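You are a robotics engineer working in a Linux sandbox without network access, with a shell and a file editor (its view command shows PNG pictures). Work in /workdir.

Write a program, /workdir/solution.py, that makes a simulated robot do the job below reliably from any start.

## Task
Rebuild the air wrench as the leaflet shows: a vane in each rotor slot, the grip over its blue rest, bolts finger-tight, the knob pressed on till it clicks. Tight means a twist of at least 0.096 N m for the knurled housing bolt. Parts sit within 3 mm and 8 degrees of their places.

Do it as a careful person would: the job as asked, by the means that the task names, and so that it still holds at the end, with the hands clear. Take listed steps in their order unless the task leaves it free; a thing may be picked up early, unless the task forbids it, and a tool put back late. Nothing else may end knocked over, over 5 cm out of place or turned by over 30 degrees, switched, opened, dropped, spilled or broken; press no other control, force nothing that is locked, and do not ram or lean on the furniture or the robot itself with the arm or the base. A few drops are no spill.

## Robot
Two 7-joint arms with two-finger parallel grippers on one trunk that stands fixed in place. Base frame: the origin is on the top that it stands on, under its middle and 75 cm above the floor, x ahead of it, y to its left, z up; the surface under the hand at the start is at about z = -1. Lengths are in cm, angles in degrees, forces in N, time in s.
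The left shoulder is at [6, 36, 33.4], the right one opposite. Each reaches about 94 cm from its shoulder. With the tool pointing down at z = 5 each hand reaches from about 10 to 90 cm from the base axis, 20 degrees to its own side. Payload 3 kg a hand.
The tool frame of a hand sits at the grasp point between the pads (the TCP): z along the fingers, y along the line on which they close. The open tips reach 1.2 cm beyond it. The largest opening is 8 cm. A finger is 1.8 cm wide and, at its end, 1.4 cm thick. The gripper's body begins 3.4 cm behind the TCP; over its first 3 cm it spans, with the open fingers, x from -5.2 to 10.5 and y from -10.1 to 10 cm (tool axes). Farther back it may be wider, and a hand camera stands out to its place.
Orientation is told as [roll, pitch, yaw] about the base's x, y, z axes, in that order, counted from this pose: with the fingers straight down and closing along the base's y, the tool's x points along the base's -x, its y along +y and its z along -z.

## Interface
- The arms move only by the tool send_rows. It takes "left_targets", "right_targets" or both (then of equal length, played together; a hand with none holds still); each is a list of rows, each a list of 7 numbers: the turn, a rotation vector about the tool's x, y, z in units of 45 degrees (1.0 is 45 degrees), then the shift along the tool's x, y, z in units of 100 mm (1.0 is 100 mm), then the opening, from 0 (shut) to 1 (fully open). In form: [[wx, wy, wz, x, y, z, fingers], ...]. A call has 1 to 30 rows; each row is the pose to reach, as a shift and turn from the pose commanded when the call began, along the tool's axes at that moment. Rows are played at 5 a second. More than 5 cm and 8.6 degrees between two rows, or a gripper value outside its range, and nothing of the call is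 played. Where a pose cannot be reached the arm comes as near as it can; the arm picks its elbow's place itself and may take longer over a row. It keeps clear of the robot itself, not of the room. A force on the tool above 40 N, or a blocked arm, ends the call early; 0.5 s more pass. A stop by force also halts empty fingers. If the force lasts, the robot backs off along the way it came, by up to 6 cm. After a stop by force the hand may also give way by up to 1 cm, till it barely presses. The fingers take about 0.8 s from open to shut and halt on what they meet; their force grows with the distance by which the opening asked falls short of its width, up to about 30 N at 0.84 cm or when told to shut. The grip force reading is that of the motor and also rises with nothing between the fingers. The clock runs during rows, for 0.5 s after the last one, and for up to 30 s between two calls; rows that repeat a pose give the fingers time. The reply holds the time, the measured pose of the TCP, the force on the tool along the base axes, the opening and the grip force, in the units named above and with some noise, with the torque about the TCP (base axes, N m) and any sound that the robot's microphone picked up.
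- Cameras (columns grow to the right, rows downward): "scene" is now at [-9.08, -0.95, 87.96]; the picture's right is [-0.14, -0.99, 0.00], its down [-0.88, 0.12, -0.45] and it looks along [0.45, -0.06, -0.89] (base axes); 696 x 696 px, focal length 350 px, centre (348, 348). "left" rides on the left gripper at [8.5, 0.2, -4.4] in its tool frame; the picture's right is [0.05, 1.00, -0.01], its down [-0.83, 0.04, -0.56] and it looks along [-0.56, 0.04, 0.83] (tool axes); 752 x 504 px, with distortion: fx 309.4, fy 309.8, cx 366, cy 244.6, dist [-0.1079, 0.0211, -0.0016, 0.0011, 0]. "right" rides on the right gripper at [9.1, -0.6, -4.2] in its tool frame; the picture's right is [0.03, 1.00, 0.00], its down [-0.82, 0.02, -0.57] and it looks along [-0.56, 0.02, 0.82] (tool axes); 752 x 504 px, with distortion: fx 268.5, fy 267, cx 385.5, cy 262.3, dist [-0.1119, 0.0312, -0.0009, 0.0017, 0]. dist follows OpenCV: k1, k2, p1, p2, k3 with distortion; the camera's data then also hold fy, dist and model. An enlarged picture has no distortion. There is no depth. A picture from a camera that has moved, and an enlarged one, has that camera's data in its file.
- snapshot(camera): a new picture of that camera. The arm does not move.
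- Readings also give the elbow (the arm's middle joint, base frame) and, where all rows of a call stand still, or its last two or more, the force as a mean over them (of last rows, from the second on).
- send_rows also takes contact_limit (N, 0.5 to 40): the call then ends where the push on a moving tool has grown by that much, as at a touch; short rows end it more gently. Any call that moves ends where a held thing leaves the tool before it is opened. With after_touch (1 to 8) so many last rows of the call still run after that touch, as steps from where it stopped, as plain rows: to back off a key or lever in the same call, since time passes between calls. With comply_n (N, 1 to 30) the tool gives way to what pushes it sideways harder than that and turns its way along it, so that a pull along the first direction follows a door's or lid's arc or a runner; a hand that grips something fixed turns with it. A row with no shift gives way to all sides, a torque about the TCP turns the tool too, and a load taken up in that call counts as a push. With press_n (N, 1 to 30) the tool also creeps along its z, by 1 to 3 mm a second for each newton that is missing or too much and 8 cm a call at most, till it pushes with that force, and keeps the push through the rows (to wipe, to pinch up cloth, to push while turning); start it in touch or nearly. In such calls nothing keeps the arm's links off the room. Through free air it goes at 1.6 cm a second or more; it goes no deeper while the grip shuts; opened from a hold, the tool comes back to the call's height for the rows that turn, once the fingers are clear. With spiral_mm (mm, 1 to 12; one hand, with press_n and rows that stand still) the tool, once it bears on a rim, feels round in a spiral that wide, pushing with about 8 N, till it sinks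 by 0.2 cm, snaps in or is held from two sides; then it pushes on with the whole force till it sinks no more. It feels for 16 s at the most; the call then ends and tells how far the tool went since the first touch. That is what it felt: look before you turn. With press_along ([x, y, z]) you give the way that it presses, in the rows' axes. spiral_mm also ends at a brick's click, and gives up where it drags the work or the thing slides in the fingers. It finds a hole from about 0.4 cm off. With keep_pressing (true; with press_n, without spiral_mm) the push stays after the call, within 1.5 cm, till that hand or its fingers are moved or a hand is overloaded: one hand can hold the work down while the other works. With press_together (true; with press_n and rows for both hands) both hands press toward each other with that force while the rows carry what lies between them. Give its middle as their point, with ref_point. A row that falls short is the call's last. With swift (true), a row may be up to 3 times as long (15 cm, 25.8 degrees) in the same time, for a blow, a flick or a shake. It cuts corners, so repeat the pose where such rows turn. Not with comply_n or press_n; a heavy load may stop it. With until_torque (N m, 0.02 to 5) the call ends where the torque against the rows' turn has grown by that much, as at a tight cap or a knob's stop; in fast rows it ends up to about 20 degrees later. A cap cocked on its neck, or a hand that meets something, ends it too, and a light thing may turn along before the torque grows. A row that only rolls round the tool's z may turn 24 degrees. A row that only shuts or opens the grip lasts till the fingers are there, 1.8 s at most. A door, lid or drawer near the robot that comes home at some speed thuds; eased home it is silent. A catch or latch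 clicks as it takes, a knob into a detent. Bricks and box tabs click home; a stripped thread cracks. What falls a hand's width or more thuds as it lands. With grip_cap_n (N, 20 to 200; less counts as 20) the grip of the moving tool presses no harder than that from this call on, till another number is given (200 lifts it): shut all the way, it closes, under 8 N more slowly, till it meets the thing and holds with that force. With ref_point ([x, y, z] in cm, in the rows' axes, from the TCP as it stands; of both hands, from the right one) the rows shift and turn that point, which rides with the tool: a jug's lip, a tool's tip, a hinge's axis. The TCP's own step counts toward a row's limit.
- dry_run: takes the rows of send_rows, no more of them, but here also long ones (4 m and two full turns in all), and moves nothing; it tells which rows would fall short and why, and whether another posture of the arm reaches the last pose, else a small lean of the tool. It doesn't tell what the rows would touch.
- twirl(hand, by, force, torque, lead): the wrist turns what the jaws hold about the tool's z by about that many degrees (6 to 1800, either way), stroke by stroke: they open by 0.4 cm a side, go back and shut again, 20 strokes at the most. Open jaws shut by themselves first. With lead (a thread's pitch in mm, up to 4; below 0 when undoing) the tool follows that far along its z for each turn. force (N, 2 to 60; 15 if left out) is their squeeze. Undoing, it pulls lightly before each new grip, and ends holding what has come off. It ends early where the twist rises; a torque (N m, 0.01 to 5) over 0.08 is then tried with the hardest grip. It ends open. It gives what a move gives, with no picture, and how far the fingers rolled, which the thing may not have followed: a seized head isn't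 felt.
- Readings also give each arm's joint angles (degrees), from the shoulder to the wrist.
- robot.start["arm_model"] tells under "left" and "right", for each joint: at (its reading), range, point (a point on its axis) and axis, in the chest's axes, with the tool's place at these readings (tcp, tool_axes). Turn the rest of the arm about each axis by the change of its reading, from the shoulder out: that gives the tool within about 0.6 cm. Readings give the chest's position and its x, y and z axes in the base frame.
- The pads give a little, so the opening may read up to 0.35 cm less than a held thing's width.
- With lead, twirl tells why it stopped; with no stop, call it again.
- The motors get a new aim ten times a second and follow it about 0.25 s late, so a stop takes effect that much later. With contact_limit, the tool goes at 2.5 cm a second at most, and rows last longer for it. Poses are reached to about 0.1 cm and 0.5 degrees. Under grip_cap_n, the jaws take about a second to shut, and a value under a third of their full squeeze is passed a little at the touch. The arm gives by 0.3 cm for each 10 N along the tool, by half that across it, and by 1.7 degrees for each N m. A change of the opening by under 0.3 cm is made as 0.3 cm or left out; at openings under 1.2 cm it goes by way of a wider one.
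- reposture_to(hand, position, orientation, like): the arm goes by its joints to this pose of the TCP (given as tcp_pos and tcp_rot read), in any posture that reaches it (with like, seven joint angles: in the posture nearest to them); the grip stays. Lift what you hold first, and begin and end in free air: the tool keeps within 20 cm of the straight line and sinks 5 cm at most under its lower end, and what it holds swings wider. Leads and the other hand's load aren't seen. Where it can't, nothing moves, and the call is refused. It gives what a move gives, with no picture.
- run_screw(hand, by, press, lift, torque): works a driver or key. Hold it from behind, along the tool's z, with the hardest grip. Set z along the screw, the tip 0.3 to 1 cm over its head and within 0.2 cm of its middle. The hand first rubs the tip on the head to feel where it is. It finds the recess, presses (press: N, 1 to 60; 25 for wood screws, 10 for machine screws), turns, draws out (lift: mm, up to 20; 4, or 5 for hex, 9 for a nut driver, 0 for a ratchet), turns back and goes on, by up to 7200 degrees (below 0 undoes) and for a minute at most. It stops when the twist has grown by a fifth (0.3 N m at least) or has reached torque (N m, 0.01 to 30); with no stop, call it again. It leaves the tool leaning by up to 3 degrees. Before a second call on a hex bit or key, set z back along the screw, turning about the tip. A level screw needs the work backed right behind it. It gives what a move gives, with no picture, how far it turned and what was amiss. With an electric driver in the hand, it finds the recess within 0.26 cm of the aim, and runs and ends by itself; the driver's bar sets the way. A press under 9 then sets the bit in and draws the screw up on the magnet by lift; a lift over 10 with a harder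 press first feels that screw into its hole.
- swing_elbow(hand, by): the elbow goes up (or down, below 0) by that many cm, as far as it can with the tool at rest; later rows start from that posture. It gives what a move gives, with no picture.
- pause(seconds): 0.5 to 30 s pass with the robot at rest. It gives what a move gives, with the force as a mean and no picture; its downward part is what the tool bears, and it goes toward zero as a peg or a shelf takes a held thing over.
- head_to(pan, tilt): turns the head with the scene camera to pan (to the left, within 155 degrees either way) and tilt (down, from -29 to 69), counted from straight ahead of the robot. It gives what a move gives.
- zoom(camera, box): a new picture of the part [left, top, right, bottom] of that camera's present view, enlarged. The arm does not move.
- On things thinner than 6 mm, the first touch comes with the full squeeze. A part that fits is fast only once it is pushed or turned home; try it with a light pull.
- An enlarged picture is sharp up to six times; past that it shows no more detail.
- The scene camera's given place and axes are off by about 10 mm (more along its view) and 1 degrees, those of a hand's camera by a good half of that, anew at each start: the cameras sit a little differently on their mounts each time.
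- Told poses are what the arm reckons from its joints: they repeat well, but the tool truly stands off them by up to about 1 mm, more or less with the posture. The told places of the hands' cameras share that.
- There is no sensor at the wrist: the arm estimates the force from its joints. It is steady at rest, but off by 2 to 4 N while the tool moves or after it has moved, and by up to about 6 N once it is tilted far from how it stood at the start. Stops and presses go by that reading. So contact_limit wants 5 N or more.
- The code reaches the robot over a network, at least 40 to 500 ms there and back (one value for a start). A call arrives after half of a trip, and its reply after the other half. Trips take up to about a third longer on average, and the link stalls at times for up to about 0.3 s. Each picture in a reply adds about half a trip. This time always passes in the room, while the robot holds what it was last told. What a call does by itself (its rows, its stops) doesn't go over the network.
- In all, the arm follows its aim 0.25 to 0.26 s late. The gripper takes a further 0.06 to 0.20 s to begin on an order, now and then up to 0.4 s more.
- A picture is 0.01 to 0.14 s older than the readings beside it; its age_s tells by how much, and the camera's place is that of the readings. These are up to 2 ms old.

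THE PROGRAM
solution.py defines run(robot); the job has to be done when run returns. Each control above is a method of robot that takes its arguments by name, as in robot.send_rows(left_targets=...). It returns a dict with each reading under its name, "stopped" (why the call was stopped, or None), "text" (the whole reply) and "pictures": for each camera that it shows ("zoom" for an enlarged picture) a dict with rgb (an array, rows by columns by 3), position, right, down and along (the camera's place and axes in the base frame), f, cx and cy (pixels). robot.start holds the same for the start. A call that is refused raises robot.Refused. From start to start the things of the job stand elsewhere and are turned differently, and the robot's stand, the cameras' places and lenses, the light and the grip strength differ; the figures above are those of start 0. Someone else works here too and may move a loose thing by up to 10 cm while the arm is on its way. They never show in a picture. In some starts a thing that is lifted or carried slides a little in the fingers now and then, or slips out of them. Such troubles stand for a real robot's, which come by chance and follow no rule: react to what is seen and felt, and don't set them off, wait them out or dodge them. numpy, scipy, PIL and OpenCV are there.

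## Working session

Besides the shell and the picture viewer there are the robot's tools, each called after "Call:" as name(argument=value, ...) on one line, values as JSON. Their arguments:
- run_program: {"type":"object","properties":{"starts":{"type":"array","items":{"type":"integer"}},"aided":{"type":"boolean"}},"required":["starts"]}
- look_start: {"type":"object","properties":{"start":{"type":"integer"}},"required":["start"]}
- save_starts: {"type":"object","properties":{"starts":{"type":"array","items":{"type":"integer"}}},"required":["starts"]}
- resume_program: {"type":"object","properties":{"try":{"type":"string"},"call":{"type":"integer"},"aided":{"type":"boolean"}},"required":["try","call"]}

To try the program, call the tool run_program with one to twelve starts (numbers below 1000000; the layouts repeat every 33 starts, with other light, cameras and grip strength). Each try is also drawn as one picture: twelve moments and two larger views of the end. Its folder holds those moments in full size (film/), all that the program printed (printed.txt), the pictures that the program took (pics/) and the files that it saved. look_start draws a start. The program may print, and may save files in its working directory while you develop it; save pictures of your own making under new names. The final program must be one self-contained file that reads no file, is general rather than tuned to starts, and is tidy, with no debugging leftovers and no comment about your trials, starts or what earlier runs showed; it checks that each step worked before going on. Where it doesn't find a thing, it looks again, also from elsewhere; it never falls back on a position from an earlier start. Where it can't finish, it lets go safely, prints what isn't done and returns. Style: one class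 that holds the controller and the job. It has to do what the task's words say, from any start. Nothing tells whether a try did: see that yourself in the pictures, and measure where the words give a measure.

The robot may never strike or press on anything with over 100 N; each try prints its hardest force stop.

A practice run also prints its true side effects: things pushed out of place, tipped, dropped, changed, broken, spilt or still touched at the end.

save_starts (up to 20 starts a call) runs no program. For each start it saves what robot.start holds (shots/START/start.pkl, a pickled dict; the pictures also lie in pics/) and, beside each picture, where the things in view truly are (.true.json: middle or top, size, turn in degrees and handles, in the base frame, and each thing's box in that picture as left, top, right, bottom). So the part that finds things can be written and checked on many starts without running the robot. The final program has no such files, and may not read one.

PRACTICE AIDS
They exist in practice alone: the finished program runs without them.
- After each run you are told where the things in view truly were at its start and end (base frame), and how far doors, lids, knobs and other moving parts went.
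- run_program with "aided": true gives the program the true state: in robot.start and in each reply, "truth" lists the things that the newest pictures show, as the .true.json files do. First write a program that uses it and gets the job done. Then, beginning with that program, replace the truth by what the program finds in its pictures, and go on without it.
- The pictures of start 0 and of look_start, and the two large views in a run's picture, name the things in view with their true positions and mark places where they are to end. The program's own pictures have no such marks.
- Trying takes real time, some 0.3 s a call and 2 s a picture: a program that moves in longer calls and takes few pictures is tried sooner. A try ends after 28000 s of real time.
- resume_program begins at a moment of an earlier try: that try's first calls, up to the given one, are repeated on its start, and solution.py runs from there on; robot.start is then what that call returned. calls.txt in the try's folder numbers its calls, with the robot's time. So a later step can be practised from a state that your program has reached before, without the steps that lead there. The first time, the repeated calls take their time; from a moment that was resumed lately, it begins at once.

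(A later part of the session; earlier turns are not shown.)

```bash
cd /workdir; cat src/d_robot.py
```

```text
# ---------------------------------------------------------------- the robot at work

ORDER = [BEARING, PIN, FRONT, ROTOR, CYLINDER, *[VANE] * 6, REAR, BEARING, HOUSING, COVER, *[BOLT] * 3, KNOB]
TOUCH, DRAG = 7, 4
GIVE, OUTWARD_GIVE = 0.04, 0.014
WIGGLES = 4, 4, 10, 17, 24
BOLT_LEAD, BOLT_TWIST = 0.8, 0.16
PARKING = (20, 20, -12, 20, 65, -12, 20) * 2


class Mechanic:
    def __init__(self, robot):
        self.robot = robot
        self.reading = robot.start
        self.head = Record(name='scene', lens=robot.start['pictures']['scene'], mount=Record(pose=np.eye(4)))
        self.hands = []
        for name, side in (('right', -1), ('left', 1)):
            hand = Record(name=name, side=side, shoulder=np.array([6, 36 * side, 33.4]), gap=8.0, load=None, post=None,
                          lens=robot.start['pictures'][name], mount=Record(pose=np.eye(4)))
            hand.aim = self.measured(hand)
            hand.bracket = inv(hand.aim) @ camera_pose(hand.lens)
            self.hands.append(hand)
        self.bench = -0.5
        self.leaflet = self.nose = self.wood = self.first_view = self.at_seat = None
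        self.spare, self.placed, self.lost, self.refuted, self.tight = [], [], [], [], []
        self.holders, self.tried_ways, self.tried_posts, self.tried_drags = [], [], [], []
        self.clicked, self.parking = False, PARKING[0]

    # ------------------------------------------------------------ moving

    def other(self, hand):
        return self.hands[hand is self.hands[0]]

    def measured(self, hand):
        roll, pitch, yaw = self.reading[hand.name + '_tcp_rot']
        return pose(*self.reading[hand.name + '_tcp_pos'], yaw, pitch, roll)

    def rows(self, hand, poses):
        steps = inv(hand.aim) @ np.array(poses)
        turns = turn_of(steps)
        for before, turn in zip(turns, turns[1:]):
            if norm(turn - before) > 180:
                turn -= 360 * unit(turn)
        rows = np.c_[turns * TOOL_AXES / 45, steps[:, :3, 3] * TOOL_AXES / 10, [hand.gap / 8] * len(steps)]
        return {hand.name + '_targets': rows.tolist()}

    def send(self, hand, poses, **options):
        self.reading = self.robot.send_rows(**self.rows(hand, poses), **options)
        hand.aim = self.measured(hand) if self.reading['stopped'] else poses[-1]
        hand.post = None
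        self.clicked |= any(sound in str(self.reading.get('heard')) for sound in ('snap', 'click'))

    def move(self, hand, *goals, pace=4.0, gap=None, **options):
        """Goes through the goals in straight lines, `pace` cm a row. Tells whether it went unstopped."""
        hand.gap = hand.gap if gap is None else min(gap, 8.0)
        poses, at = [], hand.aim
        for goal in goals:
            step = inv(at) @ goal
            count = int(max(norm(step[:3, 3]) / pace, norm(turn_of(step)) / min(8, 4 * pace))) + 1
            poses += [between(at, goal, (k + 1) / count) for k in range(count)]
            at = goal
        poses.append(at)
        for chunk in np.array_split(poses, len(poses) // 21 + 1):
            self.send(hand, chunk, **options)
            now = self.measured(hand)
            lag = inv(hand.aim) @ now
            if self.reading['stopped'] or norm(lag[:3, 3]) > 0.8 or norm(turn_of(lag)) > 3:
                hand.aim = now
                return False
        hand.aim = between(hand.aim, now, 0.5 if norm(lag[:3, 3]) < 0.2 else 1)
        return True

    def steady(self, hand, goal, tip):
        """Brings the hand to the goal so that a point that it carries is exactly in place.

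        The arm leaves out very small steps, so it is sent a little away and back.
        """
        self.move(hand, goal, pace=1)
        for allowed in np.linspace(0.025, 0.06, 8):
            if miss(self.measured(hand), goal, tip) < allowed:
                break
            self.move(hand, pose(0.2, 0.2, 0.3) @ goal @ pose(yaw=0.8, pitch=0.8, roll=0.8), goal)

    def push(self, hand, goal, force, step=0.2, wiggles=(), beyond=0.0):
        """Feels its way down to the goal, or that far beyond it, with that force at most. Tells how far above the goal it ends.

        The arm is springy, so its lag tells the force. Under load it also gives outward, which the aim makes up for.
        Where it is held up, it goes round in a small circle at each of the loads in `wiggles`.
        """
        start, inward, circles = hand.aim, unit(hand.shoulder[:2] - goal[:2, 3]), 0
        depth, sunk, gone = start[2, 3] - goal[2, 3], 0.0, 0.0
        idle = self.reading[hand.name + '_ft_force'][2]
        while gone < depth + beyond - 0.06:
            load = max((sunk - gone) / GIVE - 1, self.reading[hand.name + '_ft_force'][2] - idle - 5, 0)
            if circles < len(wiggles) and load > wiggles[circles] and gone < depth - 0.2:
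                aim, centre, radius = hand.aim, pose(*hand.aim[:3, 3]), 0.2 if circles else 0.12
                circling = [centre @ pose(*polar(radius, 90 * k), yaw=1.5 * (-1) ** k) @ inv(centre) @ aim for k in range(9)]
                self.send(hand, [*np.repeat(circling, 2, 0), aim, aim])
                circles += 1
            elif load < force - 1:
                sunk += np.clip(min(depth + beyond - gone, (force - load) * GIVE + 0.1), 0.1,
                                step if load < 8 and gone < depth - 1 else min(step, 0.16))
                aim = pose(*inward * load * OUTWARD_GIVE) @ between(start, goal, min(gone + step, depth) / depth)
                aim[2, 3] = start[2, 3] - sunk
                self.send(hand, [aim, aim])
            else:
                break
            gone = start[2, 3] - self.measured(hand)[2, 3]
            if self.reading['stopped']:
                return depth - gone
            if self.reading.get('heard'):
                break
        if sunk - gone > 0.12:
            self.send(hand, [between(start, goal, gone / depth)] * 2)
        return depth - gone

    def known(self):
        return [self.nose, *self.holders, *self.placed, *self.spare] if self.nose else []

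    def relief(self, without=(), coming=()):
        """The heights of all that stands on the bench, widened by each of the margins."""
        heights = np.full(MAP_SIZE, self.bench + (11 if self.wood is None else 0), np.float32)
        x, y = np.indices(MAP_SIZE) * MAP_CELL + MAP_CORNER[:, None, None]
        from_arm = np.hypot(np.maximum(x - 6, 0), abs(y) - 36)
        heights[from_arm < 8] = 11
        heights[(x > 73) | (from_arm < 6.5) | ((x < 6) & (abs(y) < 5.5))] = WALL
        heights[(x < 16) & (abs(abs(y) - 36) < 10) & (heights < 0.2)] = 0.2
        if self.leaflet is not None:
            foot, other_foot = self.leaflet[:2]
            along = unit(other_foot - foot)
            side = (x - foot[0]) * along[0] + (y - foot[1]) * along[1]
            back = (x - foot[0]) * along[1] - (y - foot[1]) * along[0]
            under, depth = (side > 0.6) & (side < norm(other_foot - foot) - 0.6), norm(self.leaflet[4] - foot)
            heights[under] = np.maximum(heights[under], self.bench + 2.8 * np.minimum(back, depth - back)[under])
        if self.wood is not None:
            stamp(heights, self.wood)
        for part in [*self.known(), *coming]:
            if all(part is not gone for gone in without):
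                stamp(heights, skin(part))
        heights = cv2.morphologyEx(heights, cv2.MORPH_CLOSE, np.ones((3, 3)))
        return [grow(heights, margin / MAP_CELL) for margin in MARGINS]

    def routes(self, hand, start, goal, relief, load=None):
        """Lists of waypoints that go up, over or round all that is in the way, and down; the best first."""
        ends = []
        for H in (start, goal):
            x, y = H[:2, 3] - hand.shoulder[:2]
            about = wrist_state(hand, H)[2] + (H is hand.aim) * hand.side * (self.reading[hand.name + '_joint angles'][6] + 45) / 2
            ends.append([np.hypot(x, y), np.degrees(np.arctan2(y, x)), about + wrap(yaw_of(H) - about),
                         *turn_of(H @ pose(yaw=-yaw_of(H)))])
        bulk = [finger_points(hand.gap), finger_points(2), PALM_POINTS]
        if load:
            bulk.append(apply(load.pose, load.part.kind.shape.skin))
        bulk, share = thinned(np.vstack(bulk), 1.1), np.linspace(0, 1, 41)
        things = np.where(relief[-1] < WALL, relief[-1], self.bench)
        radius, bearing = np.linspace(*ends, len(share)).T[:2]
        round_base = hand.shoulder[:2] + np.transpose(polar(radius, bearing))
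        stride = 4 if norm(goal[:2, 3] - start[:2, 3]) + abs(ends[1][2] - ends[0][2]) / 5 > 40 else 8
        routes = []
        for turning in (share, 2 * share, 2 * share - 1, 3 * share - 1):
            arc = np.array([twist((0, 0, 0), lean) @ pose(yaw=yaw) for _, _, yaw, *lean
                            in ends[0] + np.outer(np.clip(turning, 0, 1), np.subtract(ends[1], ends[0]))])
            for bulge in ((0, 0), (10, 0), (20, 0), (-10, 0), (0, -8 * hand.side), (0, 8 * hand.side)):
                arc[:, :2, 3], arc[:, 2, 3] = round_base + np.outer(np.sin(np.pi * share), bulge), 0
                walled = shortfall(relief[-1], arc, bulk) > WALL / 2
                needed = shortfall(things, arc, bulk) + (1.5 + load.sag if load else 2.5)
                needed[[0, -1]] = np.maximum(needed[[0, -1]], (start[2, 3], goal[2, 3]))
                needed = maximum_filter1d(needed, 2 * stride - 1)
                arc[:, 2, 3] = np.minimum(np.maximum.accumulate(needed), np.maximum.accumulate(needed[::-1])[::-1])
                cost = (norm(np.diff(arc[:, :3, 3], axis=0), axis=1).sum() / 10 + arc[:, 2, 3].mean() / 5 + 3 * walled.sum()
                        + np.minimum(strain(hand, arc), 60).mean() + abs(turning - share).max() / 3)
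                routes.append((cost, [*arc[::stride].copy(), goal]))
        return [waypoints for _, waypoints in sorted(routes, key=lambda route: route[0])]

    def in_reach(self, hand, poses):
        return 'every row is in reach' in self.robot.dry_run(**self.rows(hand, poses))['text']

    def travel(self, hand, goal, gap=None):
        """Takes a hand to a goal, if there is a way that the arm can follow. Tells whether it got there."""
        load = hand.load
        for waypoints in self.routes(hand, hand.aim, goal, self.relief([load and load.part]), load)[:3]:
            if self.in_reach(hand, waypoints):
                arrived = self.move(hand, waypoints[0], *waypoints[:-1], *waypoints[-2:], gap=gap, pace=3.5 if load else 4.5)
                if load:
                    self.check_grip(hand)
                return arrived
        return False

    def park(self, hand, unwind=False):
        """Takes a hand out of the way of the other one and of the scene camera. To unwind is to take an easy posture there."""
        goal = pose(*hand.shoulder[:2] + polar(47, self.parking * hand.side), 40, (self.parking - 20) * hand.side)
        if not ((hand.post == 'parked' and not unwind) or self.travel(hand, goal, gap=None if hand.load else 8)) or unwind:
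            self.move(hand, raised(hand.aim, max(0, 36 - hand.aim[2, 3])))
            self.reading = self.robot.reposture_to(hand=hand.name, position=goal[:3, 3].tolist(), orientation=[0, 0, float(yaw_of(goal))],
                                                   like=[-self.parking, -10, 0, 120, 0, 65, -20])
            hand.aim = self.measured(hand)
        hand.post = 'parked'

    # ------------------------------------------------------------ looking

    def enlarged(self, camera, corners, longest_f=np.inf):
        picture = self.robot.zoom(camera=camera.name, box=[int(c) for c in corners])['pictures']['zoom']
        scale = min(1.0, longest_f / picture['f'])
        rgb = cv2.resize(picture['rgb'], None, fx=scale, fy=scale, interpolation=cv2.INTER_AREA)
        centre = scale * picture['cx'] - 0.5, scale * picture['cy'] - 0.5
        return make_view(rgb, scale * picture['f'], centre, camera_pose(picture), camera.mount)

    def photo(self, hand, points):
        """An enlarged picture from a hand's camera that takes in the points."""
        lens = hand.lens
        q = apply(inv(self.measured(hand) @ hand.bracket @ hand.mount.pose), points)
        rays = np.clip(q[:, :2] / np.maximum(q[:, 2:], 0.5), -1.2, 1.2)
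        r2 = (rays ** 2).sum(1, keepdims=True)
        k1, k2 = lens.get('dist', (0, 0))[:2]
        uv = lens['f'] * rays * (1 + k1 * r2 + k2 * r2 ** 2) + (lens['cx'], lens['cy'])
        full = np.array(lens['rgb'].shape[1::-1])
        uv = np.clip(uv, 0, full)
        size = full * np.clip(1.1 * (np.ptp(uv, axis=0) / full).max(), 1 / 6, 0.8)
        corner = np.clip((uv.min(0) + uv.max(0) - size) / 2, 0, full - size)
        return self.enlarged(hand, [*corner, *corner + size], 55 * q[:, 2].mean())

    def overview(self):
        """A sharp picture of the whole bench from the scene camera."""
        for hand in self.hands:
            self.park(hand)
        lens = self.head.lens
        f, centre, size = lens['f'], np.array([lens['cx'], lens['cy']] * 2), len(lens['rgb'])
        return stitch([self.enlarged(self.head, np.clip(centre + f * np.array([u - 0.22, v - 0.22, u + 0.22, v + 0.22]), 0, size))
                       for v in (-0.13, 0.19) for u in (-0.57, -0.19, 0.19, 0.57)])

    def viewpoint(self, hand, point, yaw, slope, distance, tilt=None):
        """The pose from which a hand's camera looks down at a point, along that yaw and slope."""
        H = pose(yaw=yaw, pitch=slope - 56 if tilt is None else tilt)
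        H[:3, 3] = point - distance * pose(yaw=yaw, pitch=slope)[:3, 0] - H[:3, :3] @ hand.bracket[:3, 3]
        return H

    def go_to_first(self, hand, poses):
        """Takes an empty hand to the first of the poses that is free and in reach."""
        relief = self.relief()
        return any(np.isfinite(strain(hand, H)) and hand_shortfalls(relief, H, 8)[-1] < 0 and self.travel(hand, H, gap=8)
                   for H in poses)

    def watch(self, hand):
        """Posts a hand beside the wrench, to show from the side what the other one does."""
        if hand.post != 'watching':
            centre = apply(self.nose.pose, (0, 0, 5))
            posts = [self.viewpoint(hand, centre, -yaw * hand.side, 19, distance, tilt=-24)
                     for yaw in (110, 100, 120, 90, 130, 80) for distance in (42, 50, 58)]
            if not self.go_to_first(hand, posts):
                self.park(hand, unwind=True)
                self.go_to_first(hand, posts)
            hand.post = 'watching'

    def calibrate(self, hand):
        """Finds how a camera truly sits on its hand, by looking at the nose from several sides."""
        nose, views, sightings = self.nose, [], []
        easy_yaw = wrist_state(hand, nose.pose)[2]
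        rim = np.vstack([ring(4.5, 0), ring(4.5, -1)])
        for yaw, slope, distance in ((0, 56, 30), (-100, 56, 19), (-55, 82, 22), (0, 36, 22), (55, 82, 27), (105, 56, 19),
                                     (70, 40, 26), (-30, 70, 19), (-70, 42, 26)):
            if len(views) == 6:
                break
            if not self.go_to_first(hand, [self.viewpoint(hand, nose.pose[:3, 3], easy_yaw + yaw + turn, slope, distance)
                                           for turn in (0, 20, -20)]):
                continue
            around = apply(nose.pose, rim * (1.25 if views else 2.2))
            view = self.photo(hand, around)
            turns = [nose.pose @ pose(yaw=a) for a in (-3, 0, 3)]
            found = search([view], [patch(view, around)], NOSE, turns, 0.15, 2, play=1.5)
            if found:
                fit([view], found[:1], [loose(found[0], 1, 2)], 0.3)
            if found and found[0].support > 0.35:
                views.append(view)
                sightings.append(found[0].pose)
                nose.pose = pose(*np.mean(sightings, 0)[:3, 3], yaw_of(sightings[0]))
        if len(views) < 4:
            raise LookupError('the nose could not be seen well enough')
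        pixels = [project(view, apply(T, rim)) for view, T in zip(views, sightings)]
        rough = nose.pose

        def misses(x):
            hand.mount.pose, nose.pose = twist(x[:3], x[3:6]), rough @ pose(*x[6:])
            return np.concatenate([project(view, apply(nose.pose, rim)) - uv for view, uv in zip(views, pixels)]).ravel()
        misses(least_squares(misses, np.zeros(10), loss='soft_l1', f_scale=2).x)
        fit(views, [nose], [loose(hand.mount, 0.5, 1), loose(nose, 0.5, (0, 0, 1)),
                            *(loose(view.told, 0.02, 0.02) for view in views)], 0.15)
        self.bench = nose.pose[2, 3] - NOSE_HEIGHT

    def open_bench(self, view, fixtures_from=-np.inf):
        """The part of a picture that shows nothing known. The fixtures and the wrench count only from that height up."""
        mask = cv2.erode((view.rgb.max(2) > 0).astype(np.uint8), np.ones((9, 9))) > 0
        if view.mount is self.head.mount:
            v, u = 4 * np.indices(np.array(mask.shape) // 4) + 2
            x, y, _ = on_plane(view, np.c_[u.ravel(), v.ravel()], self.bench).T.reshape(3, *u.shape)
            robot = ((x < 16.3) & (abs(abs(y) - 36) < 10.5)) | ((x < 9.8) & (abs(y) < 3.3)) | ((x < 5) & (abs(y) < 5.5))
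            mask &= cv2.resize(((x < 75) & (abs(y) < 63) & ~robot).astype(np.uint8), mask.shape[::-1]) > 0
        else:
            for side in (-1, 1):
                mask &= ~patch(view, lattice(np.linspace(-4, 16.1, 9), side * np.linspace(25.8, 46.2, 9), (self.bench, 0)))
        if self.leaflet is not None:
            mask &= ~patch(view, np.linspace(self.leaflet[:, None], self.leaflet, 20).reshape(-1, 3))
        for part in self.known():
            points = skin(part)
            points = points[(points[:, 2] > self.bench + fixtures_from) | any(part is p for p in self.spare)]
            if len(points):
                mask &= ~outline(view, points)
        return mask

    def get_to_know_the_bench(self):
        self.reading = self.robot.head_to(pan=0, tilt=64)
        self.nose, self.wood, self.spare, self.holders = None, None, [], []
        for hand in self.hands:
            self.move(hand, raised(hand.aim, max(0, 36 - hand.aim[2, 3])))
        view = self.overview()
        self.leaflet = find_leaflet(view, self.bench)
        found = search([view], [self.open_bench(view)], NOSE, all_turns(NOSE, NOSE.rests, self.bench), 0.15, 9)
        if not found or found[0].score < 0.25:
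            raise LookupError('the nose was not found')
        self.nose = found[0]
        in_picture = self.nose.pose
        for hand in self.hands:
            self.calibrate(hand)
            self.park(hand)
        eye = view.told.pose
        self.head.mount.pose = inv(eye) @ pose(*self.nose.pose[:3, 3], yaw_of(self.nose.pose) - yaw_of(in_picture)) \
            @ pose(*-in_picture[:3, 3]) @ eye
        fit([view], [self.nose, make_part(BASE_PLATES, np.eye(4))], [loose(self.head.mount, 1.5, 1.5)], 1.5)
        self.leaflet = find_leaflet(view, self.bench)
        self.first_view = view
        self.take_stock(view)
        if len(self.holders) < 2:
            raise LookupError('a wooden holder was not found')
        for holder in self.holders:
            holder.pose = pose(*holder.pose[:2, 3], self.bench, yaw_of(holder.pose))
            self.scan_holder(holder)
        self.look_for(self.missing())

    def missing(self):
        wanted = ORDER[len(self.placed):]
        for part in self.spare:
            wanted.remove(part.kind)
        return wanted

    def take_stock(self, view):
        """Finds from above the bigger parts that are still to go in. Returns the spots of those that are doubtful."""
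        known = [part for part in self.spare if part.kind not in THIN]
        self.spare = [part for part in self.spare if part.kind in THIN]
        found = find_parts([view], [self.open_bench(view)], [k for k in self.missing() if k not in THIN], self.bench)
        for part in found:
            refuted = any(part.kind is p.kind and norm(middle(part) - middle(p)) < 1.5 for p in self.refuted)
            part.score *= not refuted and overlap(part, self.known() + found) < 0.08
        self.spare += [part for part in found if part.score > 0.42]
        for part in known:
            if part.kind in self.missing() and all(norm(middle(part) - middle(other)) > 2.5 for other in self.spare):
                self.spare.append(part)
        self.holders = self.holders or find_parts([view], [self.open_bench(view)], [RACK, BLOCK], self.bench)
        self.wood = find_wood(view, self.open_bench(view), self.bench)
        return [middle(part) for part in found if part.score <= 0.42 and part.kind in self.missing()]

    def two_views(self, rooms, points):
        """Pictures from two new sides that show most of the points. Each room is a set of corner points to take in."""
        heights = self.relief()[0]
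        posts = [(hand, self.viewpoint(hand, np.mean(rooms, (0, 1)), yaw, slope, 25))
                 for hand in self.hands for yaw in range(10, 360, 20) for slope in (56, 42, 68)[:2 + (len(rooms) == 1)]]
        posts.sort(key=lambda post: strain(*post) + self.trespass(*post) + 2 * sum(alike(post[1], H) for H in self.tried_posts)
                   + 12 * hidden(heights, (post[1] @ post[0].bracket)[:3, 3], points))
        views, sights = [], []
        for least, (hand, H) in ((least, post) for least in (0.75, 0.3) for post in posts):
            if len(views) < 2 and all(abs(H[:3, 1] @ sight) > least for sight in sights) and np.isfinite(strain(hand, H)):
                self.park(self.other(hand))
                if self.go_to_first(hand, [H]):
                    views.append(stitch([self.photo(hand, room) for room in rooms], 1200 if len(rooms) > 1 else 800))
                    sights.append(pose(yaw=yaw_of(H))[:3, 0])
                    self.tried_posts.append(H)
        return views

    def scan_holder(self, holder):
        """Finds the thin parts that stand in a holder."""
        kinds, side, top = ([VANE], 1.5, 5.5) if holder.kind is RACK else ([BOLT, PIN], 3, 10.5)
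        rooms = [apply(holder.pose, lattice((x - 5, x + 5), (-side, side), (2.5, top))) for x in (-8, 0, 8)]
        views = self.two_views(rooms, apply(holder.pose, lattice(range(-10, 11), 0, 4)))
        if views:
            masks = [self.open_bench(view, 3.2) for view in views]
            self.spare += find_parts(views, masks, [k for k in self.missing() if k in kinds], self.bench, holder)

    def scan_spot(self, spot, kinds):
        """Finds missing parts around a spot, however they lie."""
        centre, heights, known = np.array([*spot[:2], self.bench]), self.relief()[1], self.known()

        def likelihood(part):
            points, core = apply(part.pose, part.kind.shape.edges[::3, :3]), middle(part)
            floating, sunk = (points[:, 2] - heights[map_cells(points)]).min() > 0.6, points[:, 2].min() < self.bench - 0.6
            twin = any(p.kind is part.kind and norm(middle(p) - core) < 1 for p in known)
            if floating or sunk or twin or overlap(part, known) > 0.35:
                return 0
            return 0.7 ** sum(p.kind is part.kind and abs(p.pose - part.pose)[:, 2:].max() < 0.5 for p in self.refuted)

        views = self.two_views([centre + lattice((-7, 7), (-7, 7), (0, 3))], centre + lattice(range(-2, 3), range(-2, 3), 1))
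        for kind in {k.name: k for k in self.missing() if k in kinds}.values() if views else ():
            found = find_stray(views, [self.open_bench(view, np.inf) for view in views], kind, self.bench, likelihood)
            self.spare += [self.not_sunk(part) for part in found if part.score > 0.32]

    def not_sunk(self, part):
        part.pose = raised(part.pose, max(self.bench - 0.05 - skin(part)[:, 2].min(), 0) * (part.kind is not HOUSING))
        return part

    def look_for(self, kinds, all_over=False):
        """Searches for missing parts: from above, where things have changed, where they were, behind the arms, then all over."""
        def lacking():
            return [kind for kind in self.missing() if kind in kinds]

        if not lacking():
            return
        view = self.overview()
        spots = self.take_stock(view)
        last = [middle(part) for part in self.lost if part.kind in kinds][-1:]
        if last:
            changes = odd_spots(view, self.open_bench(view, 1), self.bench, self.first_view)
            spots += changes[:1] + last + changes[1:3] + list(last + ring(6, 0)[::16])
        spots += [(x, y * side) for x, y in ((21, 42), (10, 52)) for side in (-1, 1)]
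        spots += odd_spots(view, self.open_bench(view), self.bench)
        if all_over:
            spots += sorted(lattice(np.arange(8, 66, 11), np.arange(-55, 56, 11), 0), key=lambda s: norm(s - [*last, (35, 0, 0)][0]))
        for number, spot in enumerate(spots):
            for holder in self.holders if number % 8 == 0 else ():
                if any(kind in THIN and (kind is VANE) == (holder.kind is RACK) for kind in lacking()):
                    self.scan_holder(holder)
            if lacking():
                self.scan_spot(spot, kinds)
        self.wood = find_wood(view, self.open_bench(view), self.bench)
        if all_over and lacking():
            raise RuntimeError(f'a {kinds[0].name} cannot be found')

    def trespass(self, hand, H):
        """Grows as a hand goes past the wrench into the other arm's room."""
        return np.maximum((self.nose.pose[1, 3] - H[..., 1, 3]) * hand.side, 0) / 20
```

```bash
cd /workdir; head -c 29000 src/e_job.py
```

```text
    # ------------------------------------------------------------ planning

    def way_in(self, kind):
        """The poses through which the next part has to come down: from where it meets its first guide to its seat."""
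        there = {part.kind.name: part.pose for part in self.placed}
        count = sum(part.kind is kind for part in self.placed)
        nose = self.nose.pose

        def over(T, point, height, yaw=0):
            return pose(*apply(T, point)[:2], nose[2, 3] + height, yaw_of(T) + yaw)

        def keyed(axis, height, to_pin):
            """Turned so that its hole meets the pin, and drawn by that share from the axis toward it."""
            x, y, _ = apply(there['pin'], (0, 0, height + 1.1)) - axis
            return pose(*axis[:2], nose[2, 3] + height, np.degrees(np.arctan2(y, x))) @ pose(to_pin * (np.hypot(x, y) - PIN_AT[0]))

        if kind is FRONT:
            return [keyed(nose[:3, 3], height, to_pin) for height, to_pin in ((5.5, 1), (0.5, 0), (-0.3, 0))]
        if kind is ROTOR:
            past_pin = min(apply(inv(nose) @ there['pin'], (0, 0, 6.6))[0] - 2.5, 0)
            return [over(nose, (x, 0, 0), height, 30) for x, height in ((past_pin, 3.4), (0, 1.2), (0, -1.6))]
        if kind is CYLINDER:
            axis = apply(there['rotor'], (0, 0, 6.45)) + 0.05 * nose[:3, 0]
            return [keyed(axis, 5.5, 1), keyed(axis, 4.85, 0), keyed(nose[:3, 3], 0.5, 0)]
        if kind is REAR:
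            axis = apply(there['rotor'], (0, 0, 7.5))
            return [keyed(axis, 6.45, 0), keyed(axis, 5.6, 0.5), keyed(axis, 4.9, 0.3)]
        if kind is VANE:
            slot = there['rotor'] @ pose(yaw=60 * count)
            out = (0.862 + 2.27 + apply(inv(slot) @ there['cylinder'], (-0.22, 0, 4.4))[0]) / 2
            return [over(slot, (out, 0, 6.45), 4.9), over(slot, (out, 0, 4.3), 0.5)]
        if kind is HOUSING:
            return [pose(*there['rear plate'][:2, 3], nose[2, 3] + z, yaw_of(nose)) for z in (5.8, 4.5)] + [raised(nose, 0.8), nose]
        if kind is BOLT:
            return [over(T, (*BOLTS_AT[count], 0), z) for T, z in ((there['cover'], 7.2), (nose, 1), (nose, -0.3))]
        T, point, heights, yaw = {
            'pin': (nose, (*PIN_AT, 0), (-0.3, -1.1), 0),
            'bearing': (there.get('rear plate', nose), (0, 0, 0), (6.5, 5.7) if count else (-0.3, -1.1), 0),
            'cover': (there.get('housing'), (0, 0, 6.6), (6.7, 6.6), 0),
            'knob': (there.get('cover'), (0, 0, 2.6), (9.2, 8.2), 0)}[kind.name]
        return [over(T, point, height, yaw) for height in heights]

    def awkwardness(self, poses, relief, gap, drop):
        """What each pose of a hand costs, for each arm, and by how much it has to stay higher."""
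        costs = np.array([np.maximum(strain(hand, poses), np.minimum(strain(hand, raised(poses, 14)), 12)) + self.trespass(hand, poses)
                          for hand in self.hands])
        costs[:, ~upright(poses)] = np.inf
        lifts = np.zeros(len(poses))
        for k in np.array_split(np.flatnonzero(np.isfinite(costs).any(0)), 8):
            tight, near, wide = np.maximum(hand_shortfalls(relief, poses[k], gap), 0)
            lifts[k] = tight
            costs[:, k] += (np.where(tight > drop, np.inf, 3 * tight / (drop + 0.1))
                            + 2.5 * np.minimum(3 * (near - tight), 1) + 0.8 * np.minimum(3 * (wide - tight), 1))
        return costs, lifts

    def options(self, part, goal, relief, finely=False):
        """Ways to take a part from where it is to its seat or to a place on the bench, the easiest first."""
        kind, options, picks = part.kind, [], 0
        if norm(goal[:2, 3] - self.nose.pose[:2, 3]) < 5:
            drop, period = kind.drop, kind.period or 10
        else:
            drop, period = 0.2, kind.period if kind in (HOUSING, COVER, ROTOR, VANE) else 20
        spins = np.array([pose(yaw=a) for a in range(0, 360, period)])
        outward = goal[:2, 3] - self.nose.pose[:2, 3]
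        for g, G in holds(part, finely):
            pick_costs = self.awkwardness(part.pose @ G, relief, g.opening, 0.3 * has_fallen(part))[0] + g.cost
            if kind in (FRONT, REAR, CYLINDER):
                pick_costs += 0.6 * (1 + G[:, 0, 0])
            usable = np.isfinite(pick_costs).any(0)
            if not usable.any():
                continue
            G, pick_costs, picks = G[usable], pick_costs[:, usable], picks + usable.sum()
            puts, index = np.unique((goal @ spins @ G[:, None]).reshape(-1, 16).round(4) + 0, axis=0, return_inverse=True)
            puts, index = puts.reshape(-1, 4, 4), index.reshape(len(G), -1)
            put_costs, lifts = self.awkwardness(puts, relief, g.opening, drop)
            if 1 < norm(outward) < 4:
                put_costs += 0.4 * (1 + puts[:, :2, 0] @ unit(outward))
            costs = pick_costs[:, :, None] + put_costs[:, index]
            options += [Record(cost=costs[h, i, s], hand=self.hands[h], grip=g, hold=G[i], spin=spins[s], lie=part.pose,
                               pick=part.pose @ G[i], put=puts[index[i, s]], lift=lifts[index[i, s]])
                        for h, i, s in np.argwhere(np.isfinite(costs))]
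        if picks < 10 and len(options) < 10 * len(spins) and not finely:
            return self.options(part, goal, narrowly(relief), finely=True)
        return sorted(options, key=lambda option: option.cost)

    def plan(self, part, path, finely=False):
        """The easiest of those ways that the arm can truly follow."""
        relief = self.relief([part])
        options = [o for T in either_way_up(part)
                   for o in self.options(make_part(part.kind, T), path[-1], narrowly(relief) if finely else relief, finely)]
        if not options:
            return None
        options.sort(key=lambda o: o.cost + 2 * sum(o.hand is way.hand and alike(o.pick, way.pick) for way in self.tried_ways))
        entry = path[0][2, 3] - path[-1][2, 3]
        for _ in range(40):
            if not options:
                break
            way = options[0]
            hand, other = way.hand, self.other(way.hand)
            if other.post != 'parked':
                if self.trespass(hand, way.pick) > 0.2 or norm(way.pick[:2, 3] - other.shoulder[:2]) < 30:
                    self.park(other)
                else:
                    self.watch(other)
            there = [*self.routes(hand, hand.aim, standoff(way.pick), relief)[0], way.pick]
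            put = raised(way.put, way.lift)
            load = Record(part=part, pose=inv(way.hold), sag=sag(part, way.grip))
            way.onward = [*self.routes(hand, way.pick, raised(put, entry + 2), relief, load)[0], put, raised(put, -1)]
            end = 'pick' if not self.in_reach(hand, there) else 'put' if not self.in_reach(hand, there + way.onward) else None
            if end is None:
                part.pose = way.lie
                return way
            options = [o for o in options if o.hand is not hand or not alike(getattr(o, end), getattr(way, end), 0.2 if finely else 0.35)]
        return None if finely else self.plan(part, path, finely=True)

    # ------------------------------------------------------------ handling

    def hand_parts(self, hand):
        H, gap = self.measured(hand), self.reading[hand.name + '_finger_gap']
        return [make_part(PALM, H), *(make_part(FINGER, H @ pose(yaw=a) @ pose(y=gap / 2)) for a in (0, 180))]

    def look_closely(self, way, part):
        """Measures a part on the bench from two sides, and ends over it. Tells whether it is there."""
        hand, kind, over = way.hand, part.kind, standoff(way.pick)
        around, spot, heights, views = surroundings(part), apply(part.pose, way.grip.at), self.relief([part])[0], []
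        bare = thinned(skin(part)[skin(part)[:, 2] > part.buried], 0.5)

        def shade(H):
            return hidden(heights, (H @ hand.bracket)[:3, 3], bare)

        posts = [self.viewpoint(hand, spot, yaw_of(over) + a, 54, distance) for distance in (15, 22) for a in range(-135, 181, 45)]
        posts.sort(key=lambda H: strain(hand, H) + H[2, 3] / 2 + 9 * alike(H, over) + abs(wrap(yaw_of(H) - yaw_of(over))) / 40 + 15 * shade(H))
        for _ in range(2 if has_fallen(part) or shade(over) > 0.3 else 1):
            if self.go_to_first(hand, posts):
                views.append(self.photo(hand, around))
                posts = [H for H in posts if 30 < abs(wrap(yaw_of(H) - yaw_of(hand.aim))) < 150]
        if not self.travel(hand, over, gap=way.grip.opening + 0.6):
            raise LookupError(f'the arm did not get to the {kind.name}')
        if len(views) < 2:
            views.append(self.photo(hand, around))
        poses = [part.pose @ pose(yaw=a) for a in (range(-24, 25, 8) if kind is VANE else (-8, 0, 8) if kind.period else (0,))]
        if has_fallen(part) and kind in (ROTOR, KNOB):
            poses += [T @ pose(z=kind.height, pitch=180) for T in poses]
        found = search(views, [patch(view, around) for view in views], kind, poses, 0.08, 4 + 4 * (kind is VANE), part.buried, 0.3,
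                       lambda p: norm(middle(p) - middle(part)) < 1.6, self.landmarks())
        found = [p for p in found if p.score and p.support > 0.25 and p.supports.min() > 0.15]
        if found:
            part.pose, part.support = self.not_sunk(found[0]).pose, found[0].support
        return bool(found)

    def still_there(self, hand, part):
        seen, view, hiders = Record(**vars(part)), self.photo(hand, surroundings(part)), [*self.hand_parts(hand), *self.landmarks()]
        if len(seen_edges(part.kind.shape, part.pose, eye_of(view)[:3, 3], hiders)[0]) < 15:
            return True
        fit([view], [seen], [loose(seen, (0.2, 0.2, 0), 0, pose(*middle(part)))], 0.3, hiders)
        return seen.support > 0.2 and norm(middle(seen) - middle(part)) < 0.3

    def lose(self, part, what):
        self.spare = [p for p in self.spare if p is not part]
        self.lost.append(part)
        raise LookupError(f'the {part.kind.name} {what}')

    def pick_up(self, part, path):
        """Takes a part in a way that can end on the path. Returns the way, or None if there is none."""
        for _ in range(3):
            way = self.plan(part, path)
            if way is None:
                return None
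            hand, g = way.hand, way.grip
            self.tried_ways.append(way)
            if not self.look_closely(way, part):
                self.refuted.append(part)
                self.lose(part, 'is not where it was')
            grasp = part.pose @ way.hold
            change = inv(way.pick) @ grasp
            relief = self.relief([part])
            clash = hand_shortfalls(narrowly(relief), grasp, g.opening)[0]
            if norm(change[:3, 3]) < 0.8 and norm(turn_of(change)) < 8 and clash < 0.25 + 0.15 * has_fallen(part):
                break
            self.tried_ways.pop()
        else:
            raise LookupError(f'the {part.kind.name} cannot be made out')
        roomy = hand_shortfalls(relief, grasp, g.opening + 0.6)[1] < max(clash, 0) + 0.05
        flat = has_fallen(part) and part.kind in THIN and clash > -0.2
        self.move(hand, raised(grasp, 2.5), gap=g.opening + 0.6 * roomy, pace=2)
        if not self.in_reach(hand, [grasp, *way.onward]):
            raise LookupError(f'the arm cannot carry the {part.kind.name} from this posture')
        if not self.still_there(hand, part):
            self.lose(part, 'has been moved')
        arrived = self.move(hand, raised(grasp, 0.3 * flat), pace=0.5, contact_limit=TOUCH)
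        if not arrived and hand.aim[2, 3] > grasp[2, 3] + 0.15 + 0.2 * flat:
            raise LookupError(f'the fingers did not get round the {part.kind.name}')
        if flat:
            self.push(hand, raised(grasp, -0.25), 3, 0.1)
        if part.kind.height < 1 or part.kind is ROTOR:
            self.steady(hand, grasp, grasp[:3, 3])
        self.move(hand, hand.aim, gap=0)
        hand.load = Record(part=part, pose=squared(inv(self.measured(hand)) @ part.pose, g), grip=g, sag=sag(part, g),
                           home=part.pose, taken=self.measured(hand))
        self.check_grip(hand)
        self.move(hand, raised(hand.aim, 1), raised(hand.aim, 4), pace=1)
        self.check_grip(hand)
        return way

    def holding(self, hand):
        gap, width = self.reading[hand.name + '_finger_gap'], hand.load.grip.width
        return max(0.1, width - 0.5) < gap < width + 0.3

    def check_grip(self, hand):
        if not self.holding(hand):
            part = hand.load.part
            self.let_go(hand)
            self.lose(part, 'is not in the fingers')

    def landmarks(self):
        """What can still be seen of the wrench."""
        names = [part.kind.name for part in self.placed]
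        first = names.index('housing') if 'housing' in names else 0
        hidden = [VANE, PIN] if 'rear plate' in names else []
        return [self.nose] + [part for k, part in enumerate(self.placed)
                              if k >= first and part.kind not in hidden and (k or 'front plate' not in names)]

    def look_at_work(self, hand, part):
        """Pictures of a part at the wrench from both hands, each trued on the wrench itself."""
        marks = self.landmarks()
        hiders = [*marks, part, *self.hand_parts(hand)]
        points = np.vstack([apply(p.pose, p.kind.shape.edges[::5, :3]) for p in (*marks, part)])
        views = [self.photo(h, points) for h in (hand, self.other(hand))]
        H = views[0].told.pose @ inv(hand.bracket)
        fit(views, marks, [*(loose(view.told, 0.08, 0.05) for view in views),
                           *(loose(p, (0.02, 0.02, 0), (0.3, 0.3, 1) if p.kind in (*THIN, ROTOR) else (0, 0, 0.3)) for p in marks[1:])], 0.25, hiders)
        return views, hiders, H

    def measure_load(self, hand, afresh=False):
        """Finds how the part lies in the hand, and tells whether it has stayed as it was."""
        self.check_grip(hand)
        load, part = hand.load, hand.load.part
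        part.pose, part.buried = self.measured(hand) @ load.pose, -np.inf
        views, hiders, H = self.look_at_work(hand, part)
        part.pose, pinch = H @ load.pose, H @ pose(*apply(load.pose, load.grip.at))
        starts = [pinch @ pose(x, 0, z, pitch=turn) @ inv(pinch) @ part.pose for x, z, turn in SLIDES]
        roll, yaw = ((1, 0) if load.grip.width < 0.3 else (2, 2)) if afresh else (0.1, 0.1)
        free = loose(part, (0.3, 0.1 if afresh else 0.01, 0.3), (roll, 4, yaw), pinch)
        fit(views, [part], [loose(part, 0.012, 0.1, pinch)], 0.1, hiders)
        unmoved, support = part.pose, part.support
        best_fit(views, part, starts, free, hiders)
        corners = part.kind.shape.edges[:, :3] * (part.kind.period > 0, part.kind.period > 0, 1)
        slid = part.support > support + 0.12 and norm(apply(unmoved, corners) - apply(part.pose, corners), axis=1).max() > 0.25
        if not slid and not afresh:
            part.pose, part.support = unmoved, support
        load.pose = inv(H) @ part.pose
        return not slid

    def show(self, hand, H):
        """Brings a part over the wrench and measures it. A thin one is turned so that the cameras see it from two sides."""
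        pivot = pose(*(H @ hand.load.pose)[:3, 3])
        poses = [pivot @ pose(yaw=a) @ inv(pivot) @ H for a in ((0, 25, -25, 50, -50) if hand.load.part.kind in THIN else (0,))]
        poses.sort(key=lambda T: strain(hand, T) + 8 * (T[:2, 0] @ polar(1, 110 * hand.side)) ** 4 + norm(T - H) / 2)
        if not any(self.travel(hand, T) for T in poses):
            raise LookupError(f'the arm did not get to the wrench with the {hand.load.part.kind.name}')
        self.watch(self.other(hand))
        self.measure_load(hand, afresh=True)

    def insert(self, way):
        """Lines the part up over its guide, lowers it by touch and lets it go."""
        hand, kind = way.hand, way.hand.load.part.kind
        lift, force = way.lift + 0.3 * (kind is VANE), 25 if kind is PIN else 10 if kind in (HOUSING, KNOB) else 6
        wiggles = () if kind in (PIN, VANE) else WIGGLES

        def hand_at(stage, height=0.0):
            return raised(self.way_in(kind)[stage], height) @ way.spin @ inv(hand.load.pose)

        def level(goal):
            return raised(hand.aim, goal[2, 3] - hand.aim[2, 3])

        def line_up(offset):
            for allowed in (0.04, 0.06, 0.09):
                tip = apply(self.way_in(kind)[0], (*PIN_AT, 0) if kind in (FRONT, CYLINDER) else (0, 0, 0))
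                self.steady(hand, offset @ hand_at(0, 0.4), tip)
                if not self.measure_load(hand):
                    return False
                if miss(self.measured(hand), offset @ hand_at(0, 0.4), tip) < allowed:
                    break
            return True

        def lower():
            end = hand_at(-1, lift)
            entered = max(hand_at(0, -0.4), end, key=lambda H: H[2, 3])
            short = self.push(hand, level(entered), 10 if kind is PIN else 6 if kind is BEARING else 4, 0.15, wiggles * (kind is BEARING))
            if short > 0.25 or entered is end or not self.measure_load(hand):
                return
            end = hand_at(-1, lift)
            for goal in [hand_at(stage) for stage in range(1, len(self.way_in(kind)) - 1)] + [end]:
                if end[2, 3] <= goal[2, 3] and self.push(hand, goal, force, 0.3, wiggles) > 0.2:
                    return

        for offset in [np.eye(4)] * 2 + [pose(*polar(0.07, a)) for a in (0, 180, 90, 270)]:
            self.show(hand, hand_at(0, 3.2))
            if norm(turn_of(inv(hand.aim) @ hand_at(0))) > 5:
                self.move(hand, hand_at(0, 3.2))
            if line_up(offset):
                lower()
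            self.check_grip(hand)
            if self.measured(hand)[2, 3] < hand_at(-1, max(kind.drop, lift + (0.18 if kind is BEARING else 0.3)))[2, 3]:
                return self.let_go(hand)
            self.move(hand, level(hand_at(0, 1)), pace=0.5)
        raise LookupError(f'the {kind.name} does not go in')

    def on_the_wrench(self, part):
        x, y, z = middle(part) - self.nose.pose[:3, 3]
        return np.hypot(x, y) < 4 and z > -1

    def let_go(self, hand):
        part, opening = hand.load.part, hand.load.grip.opening
        part.pose = self.measured(hand) @ hand.load.pose
        if self.on_the_wrench(part):
            self.at_seat = part
        self.move(hand, hand.aim, gap=opening)
        hand.load = None
        self.move(hand, raised(hand.aim, 2), pace=1)
        self.move(hand, raised(hand.aim, 4), gap=opening + 2)

    def press(self, hand, part, seat, force):
        """Presses a part toward its seat with the tips of the shut fingers, where it stands highest."""
        points = apply(part.pose, ring(part.kind.rim, part.kind.height)[::2 if part.kind.rim else 99])
        top = seat[2, 3] + part.kind.height
        poses = np.array([pose(x, y, z + 1.2, yaw_of(hand.aim) + a) for x, y, z in points for a in range(0, 360, 30)])
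        costs = self.awkwardness(raised(poses, top + 1.2 - poses[:, 2, 3]), self.relief([part]), 0, 0.2)[0][int(hand is self.hands[1])]
        costs += norm((poses - hand.aim)[:, :3, 0], axis=1) - 20 * poses[:, 2, 3]
        H = poses[costs.argmin()]
        if np.isfinite(costs.min()) and self.travel(hand, raised(H, 4), gap=0):
            self.move(hand, raised(H, 0.5), pace=2)
            self.push(hand, raised(H, top + 1.2 - H[2, 3]), force, 0.25, WIGGLES * (part.kind not in (*THIN, KNOB)), beyond=0.4)
            self.move(hand, raised(H, 5), pace=2)
            self.move(hand, hand.aim, gap=5)

    def measure_seated(self, hand, part, seat):
        """Looks at a part that was let go, and tells whether it sits in its seat."""
        kind, released = part.kind, part.pose
        part.pose = seat
        views, hiders, _ = self.look_at_work(hand, part)
        if kind is VANE:
            return self.measure_vane(views, hiders, part)
        starts = [raised(seat, height) for height in np.arange(0, max(released[2, 3] - seat[2, 3], 0) + 0.6, 0.4)]
        best_fit(views, part, starts, loose(part, (0, 0, 0.2), 0.7) if kind in (PIN, BOLT) else loose(part, 0.2, 3), hiders)
        if part.support < 0.2 or colour_share(views[:1], kind, part.pose) < 0.05:
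            self.lose(part, 'is not at its seat')
        x, y, z = middle(part) - middle(make_part(kind, seat))
        seated = np.hypot(x, y) < 0.45 and z < 0.16 and lean_of(part.pose) < (6 if kind in (KNOB, PIN) else 3)
        if seated and kind not in (*THIN, ROTOR):
            part.pose = pose(*middle(part)[:2], seat[2, 3], yaw_of(part.pose))
        return seated

    def measure_vane(self, views, hiders, vane):
        """A vane in its seat shows only by its colour, in the slot's mouth and neither above nor beside it."""
        seat = vane.pose
        mouth, above, beside = ([coloured(view, apply(seat, lattice(np.arange(-4, 5) / 10, y, z)), 'orange') for view in views]
                                for y, z in ((np.arange(-3, 4) / 15, 4.3), ((-0.1, 0.1), 5.1), ((-0.55, 0.55), 4.4)))
        if min(above) > 0.45:
            best_fit(views, vane, [raised(seat, height) for height in np.arange(0.8, 4, 0.4)], loose(vane, 0.1, 3), hiders)
            if vane.support > 0.3 and colour_share(views, VANE, vane.pose) > 0.7:
                return False
        vane.pose = seat
        if max(mouth) < 0.2 or min(beside) > 0.45:
            self.lose(vane, 'is not in its slot')
        return True

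    def square_up(self):
        """Pinches the cylinder and the rear plate into line, so that the housing can pass over them."""
        cylinder, rear = (next(p for p in self.placed if p.kind is kind) for kind in (CYLINDER, REAR))
        for _ in range(3):
            if norm((apply(cylinder.pose, (0, 0, 4.4)) - rear.pose[:3, 3])[:2]) < 0.06:
                return
            pinches = [(hand, self.nose.pose @ pose(z=5.1, yaw=yaw)) for hand in self.hands for yaw in (0, 180)]
            hand, H = min(pinches, key=lambda pinch: strain(*pinch) + (pinch[0].post is not None))
            self.watch(self.other(hand))
            if self.travel(hand, raised(H, 5), gap=7.2) and self.move(hand, H, pace=0.5, contact_limit=TOUCH):
                self.steady(hand, H, H[:3, 3])
                self.move(hand, hand.aim, gap=0)
            self.move(hand, hand.aim, gap=7.2)
            self.move(hand, raised(hand.aim, 7), pace=1)
            views, hiders, _ = self.look_at_work(hand, rear)
            fit(views, [cylinder], [loose(cylinder, (0.3, 0.3, 0), 0)], 0.4, hiders)

    def roomy_spots(self, part):
        """Places on the bench with room for a hand all round, the best first."""
        taken = self.relief([part], [make_part(HOUSING, self.nose.pose)])[0] > self.bench + 0.2
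        room = cv2.distanceTransform((~taken).astype(np.uint8), cv2.DIST_L2, 5) * MAP_CELL
        spots = lattice(np.arange(24, 59, 2.0), np.arange(-46, 47, 2.0), self.bench)
        reach = np.array([norm((spots - hand.shoulder)[:, :2], axis=1) for hand in self.hands])
        costs = abs(reach - np.clip(reach, 38, 58)) / 3 + norm(spots - middle(part), axis=1) / 15
        costs += np.maximum(13 - room[map_cells(spots)], 0) + 99 * (room[map_cells(spots)] < (11 if part.kind is HOUSING else 6))
        costs += 99 * (norm(spots - middle(part), axis=1) < 8 * (not has_fallen(part)))
        best = []
        for _ in range(3):
            best.append(spots[costs.min(0).argmin()])
            costs[costs.min(1).argmin()] += 4
            costs += 50 * (norm(spots - best[-1], axis=1) < 12)
        return best

    def ease(self, part, relief):
        """The cost of the easiest way to bring a part over the wrench."""
        return min([99] + [way.cost for way in self.options(part, raised(self.nose.pose, 9), relief)[:1]])

    def can_be_taken(self, part, without):
        relief = narrowly(self.relief([part, *without]))
        return any(np.isfinite(self.awkwardness(part.pose @ G, relief, g.opening, 0.3)[0]).any() for g, G in holds(part, finely=True))

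    def set_aside(self, part):
        """Moves a part to a spot from where it is easy to take. Tells whether there was a way."""
        kind, relief = part.kind, self.relief([part], [make_part(HOUSING, self.nose.pose)])
        rests = [] if kind in THIN or (kind is ROTOR and has_fallen(part)) else kind.rests[:1]
        if kind in THIN or has_fallen(part):
            rests += kind.brinks or kind.rests[1:2]
        for rest in rests * self.can_be_taken(part, []):
            centre = apply(rest, kind.shape.skin.mean(0)) * (1, 1, 0)
            for spot in self.roomy_spots(part):
                goals = [pose(*spot, a) @ pose(*-centre) @ rest for a in range(0, 360, 45)]
                if kind is HOUSING or lean_of(rest) > 45:
                    goals.sort(key=lambda T: self.ease(make_part(kind, T), relief))
                else:
                    del goals[1:]
                for goal in goals[:4]:
                    way = self.pick_up(part, [goal])
                    if way:
                        self.set_down(way.hand, goal @ way.spin @ inv(way.hand.load.pose))
                        self.tried_ways = []
                        return True
        return False

    def set_down(self, hand, H):
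        if not self.travel(hand, raised(H, 3 + hand.load.sag)):
            raise LookupError(f'the {hand.load.part.kind.name} could not be set down')
        self.push(hand, raised(H, -0.6), 8 if hand.load.sag else 4, 0.3)
        self.let_go(hand)

    def drags(self, part):
        """Strokes of a fingertip that bears on a part and draws it toward open ground: hand, gap, start and shift, the best first."""
        relief, points = narrowly(self.relief([part])), skin(part)
        own = np.full(MAP_SIZE, -WALL, np.float32)
        stamp(own, points)
        own = cv2.morphologyEx(own, cv2.MORPH_CLOSE, np.ones((3, 3)))
        tall = np.maximum(relief[0] - self.bench - 1, 0).clip(0, 8)
        crowding = sum(cv2.GaussianBlur(grow(tall, reach / MAP_CELL), (0, 0), reach / MAP_CELL) for reach in (1, 3))
        targets = thinned(points * (1, 1, 0), 0.6 if part.kind in THIN else 1.5)
        turns = np.array([pose(yaw=yaw_of(self.nose.pose) + a, pitch=tilt) @ pose(x - np.clip(tilt / 20, -0.9, 0.9), 0, 1.2)
                          for a in range(0, 360, 15) for tilt in (0, -10, 10, -20, 20, 35, 50) for x in ((0,) if tilt else (-0.5, 0.5))])
        found = []
        for gap, aside in ((0, -0.9), (0, 0.9), (4, -2.7), (4, 2.7), (8, -5), (8, 5)):
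            starts = (np.array([pose(*target) for target in targets])[:, None] @ turns @ pose(y=aside)).reshape(-1, 4, 4)
            tips = apply(starts, [(0, -aside, -1.2)])[:, 0]
            starts = raised(starts, shortfall(own, starts, finger_points(gap)[::3]))
            free = shortfall(relief[0], starts, np.vstack([finger_points(gap)[::7], PALM_POINTS[::5]])) < 0
            starts, tips = starts[free], tips[free]
            costs = np.array([strain(hand, starts) for hand in self.hands]) + norm((tips - points.mean(0))[:, :2], axis=1)
            order = np.argsort(costs.min(0))[:np.isfinite(costs).any(0).sum()]
            order = order[np.unique(np.geomspace(1, len(order) + 1, 150, endpoint=False).astype(int) - 1)] if len(order) else order
            starts, tips = starts[order], tips[order]
            costs = self.awkwardness(starts, relief, gap, 0)[0] / 3 + norm((tips - points.mean(0))[:, :2], axis=1) / 2
            for heading in yaw_of(self.nose.pose) + np.arange(0, 360, 22.5):
                alive, along = np.flatnonzero(np.isfinite(costs).any(0)), np.array([*polar(1, heading), 0])
                uphill = np.clip(shortfall(own, pose(*0.45 * along) @ starts, finger_points(gap)[::3]) / 0.45, -0.6, 0.6)
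                in_vain = sum(max(along @ way, 0) ** 2 for at, way in self.tried_drags if norm(at - middle(part)) < 1.2)
                for length in np.arange(0.7, 8, 0.7):
                    shift = length * along
                    alive = alive[hand_shortfalls(relief[:2], pose(*shift) @ starts[alive], gap)[0] < 0]
                    if not len(alive):
                        break
                    blocked = sum(other.kind.shape.has(apply(inv(other.pose), points + shift + (0, 0, 0.2))).mean()
                                  for other in self.known() if other is not part)
                    total = (costs[:, alive] - 3 * uphill[alive] + 3 * in_vain + crowding[map_cells(points + shift)].mean()
                             + 12 * blocked - min(length, 3))
                    h, k = np.unravel_index(total.argmin(), total.shape)
                    found.append((total[h, k], self.hands[h], gap, starts[alive[k]], shift))
                    if blocked > 0.4:
                        break
        return [stroke[1:] for stroke in sorted(found, key=lambda stroke: stroke[0])]

    def drag_out(self, part):
        """Draws a part that cannot be gripped to where there is more room. It then
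```

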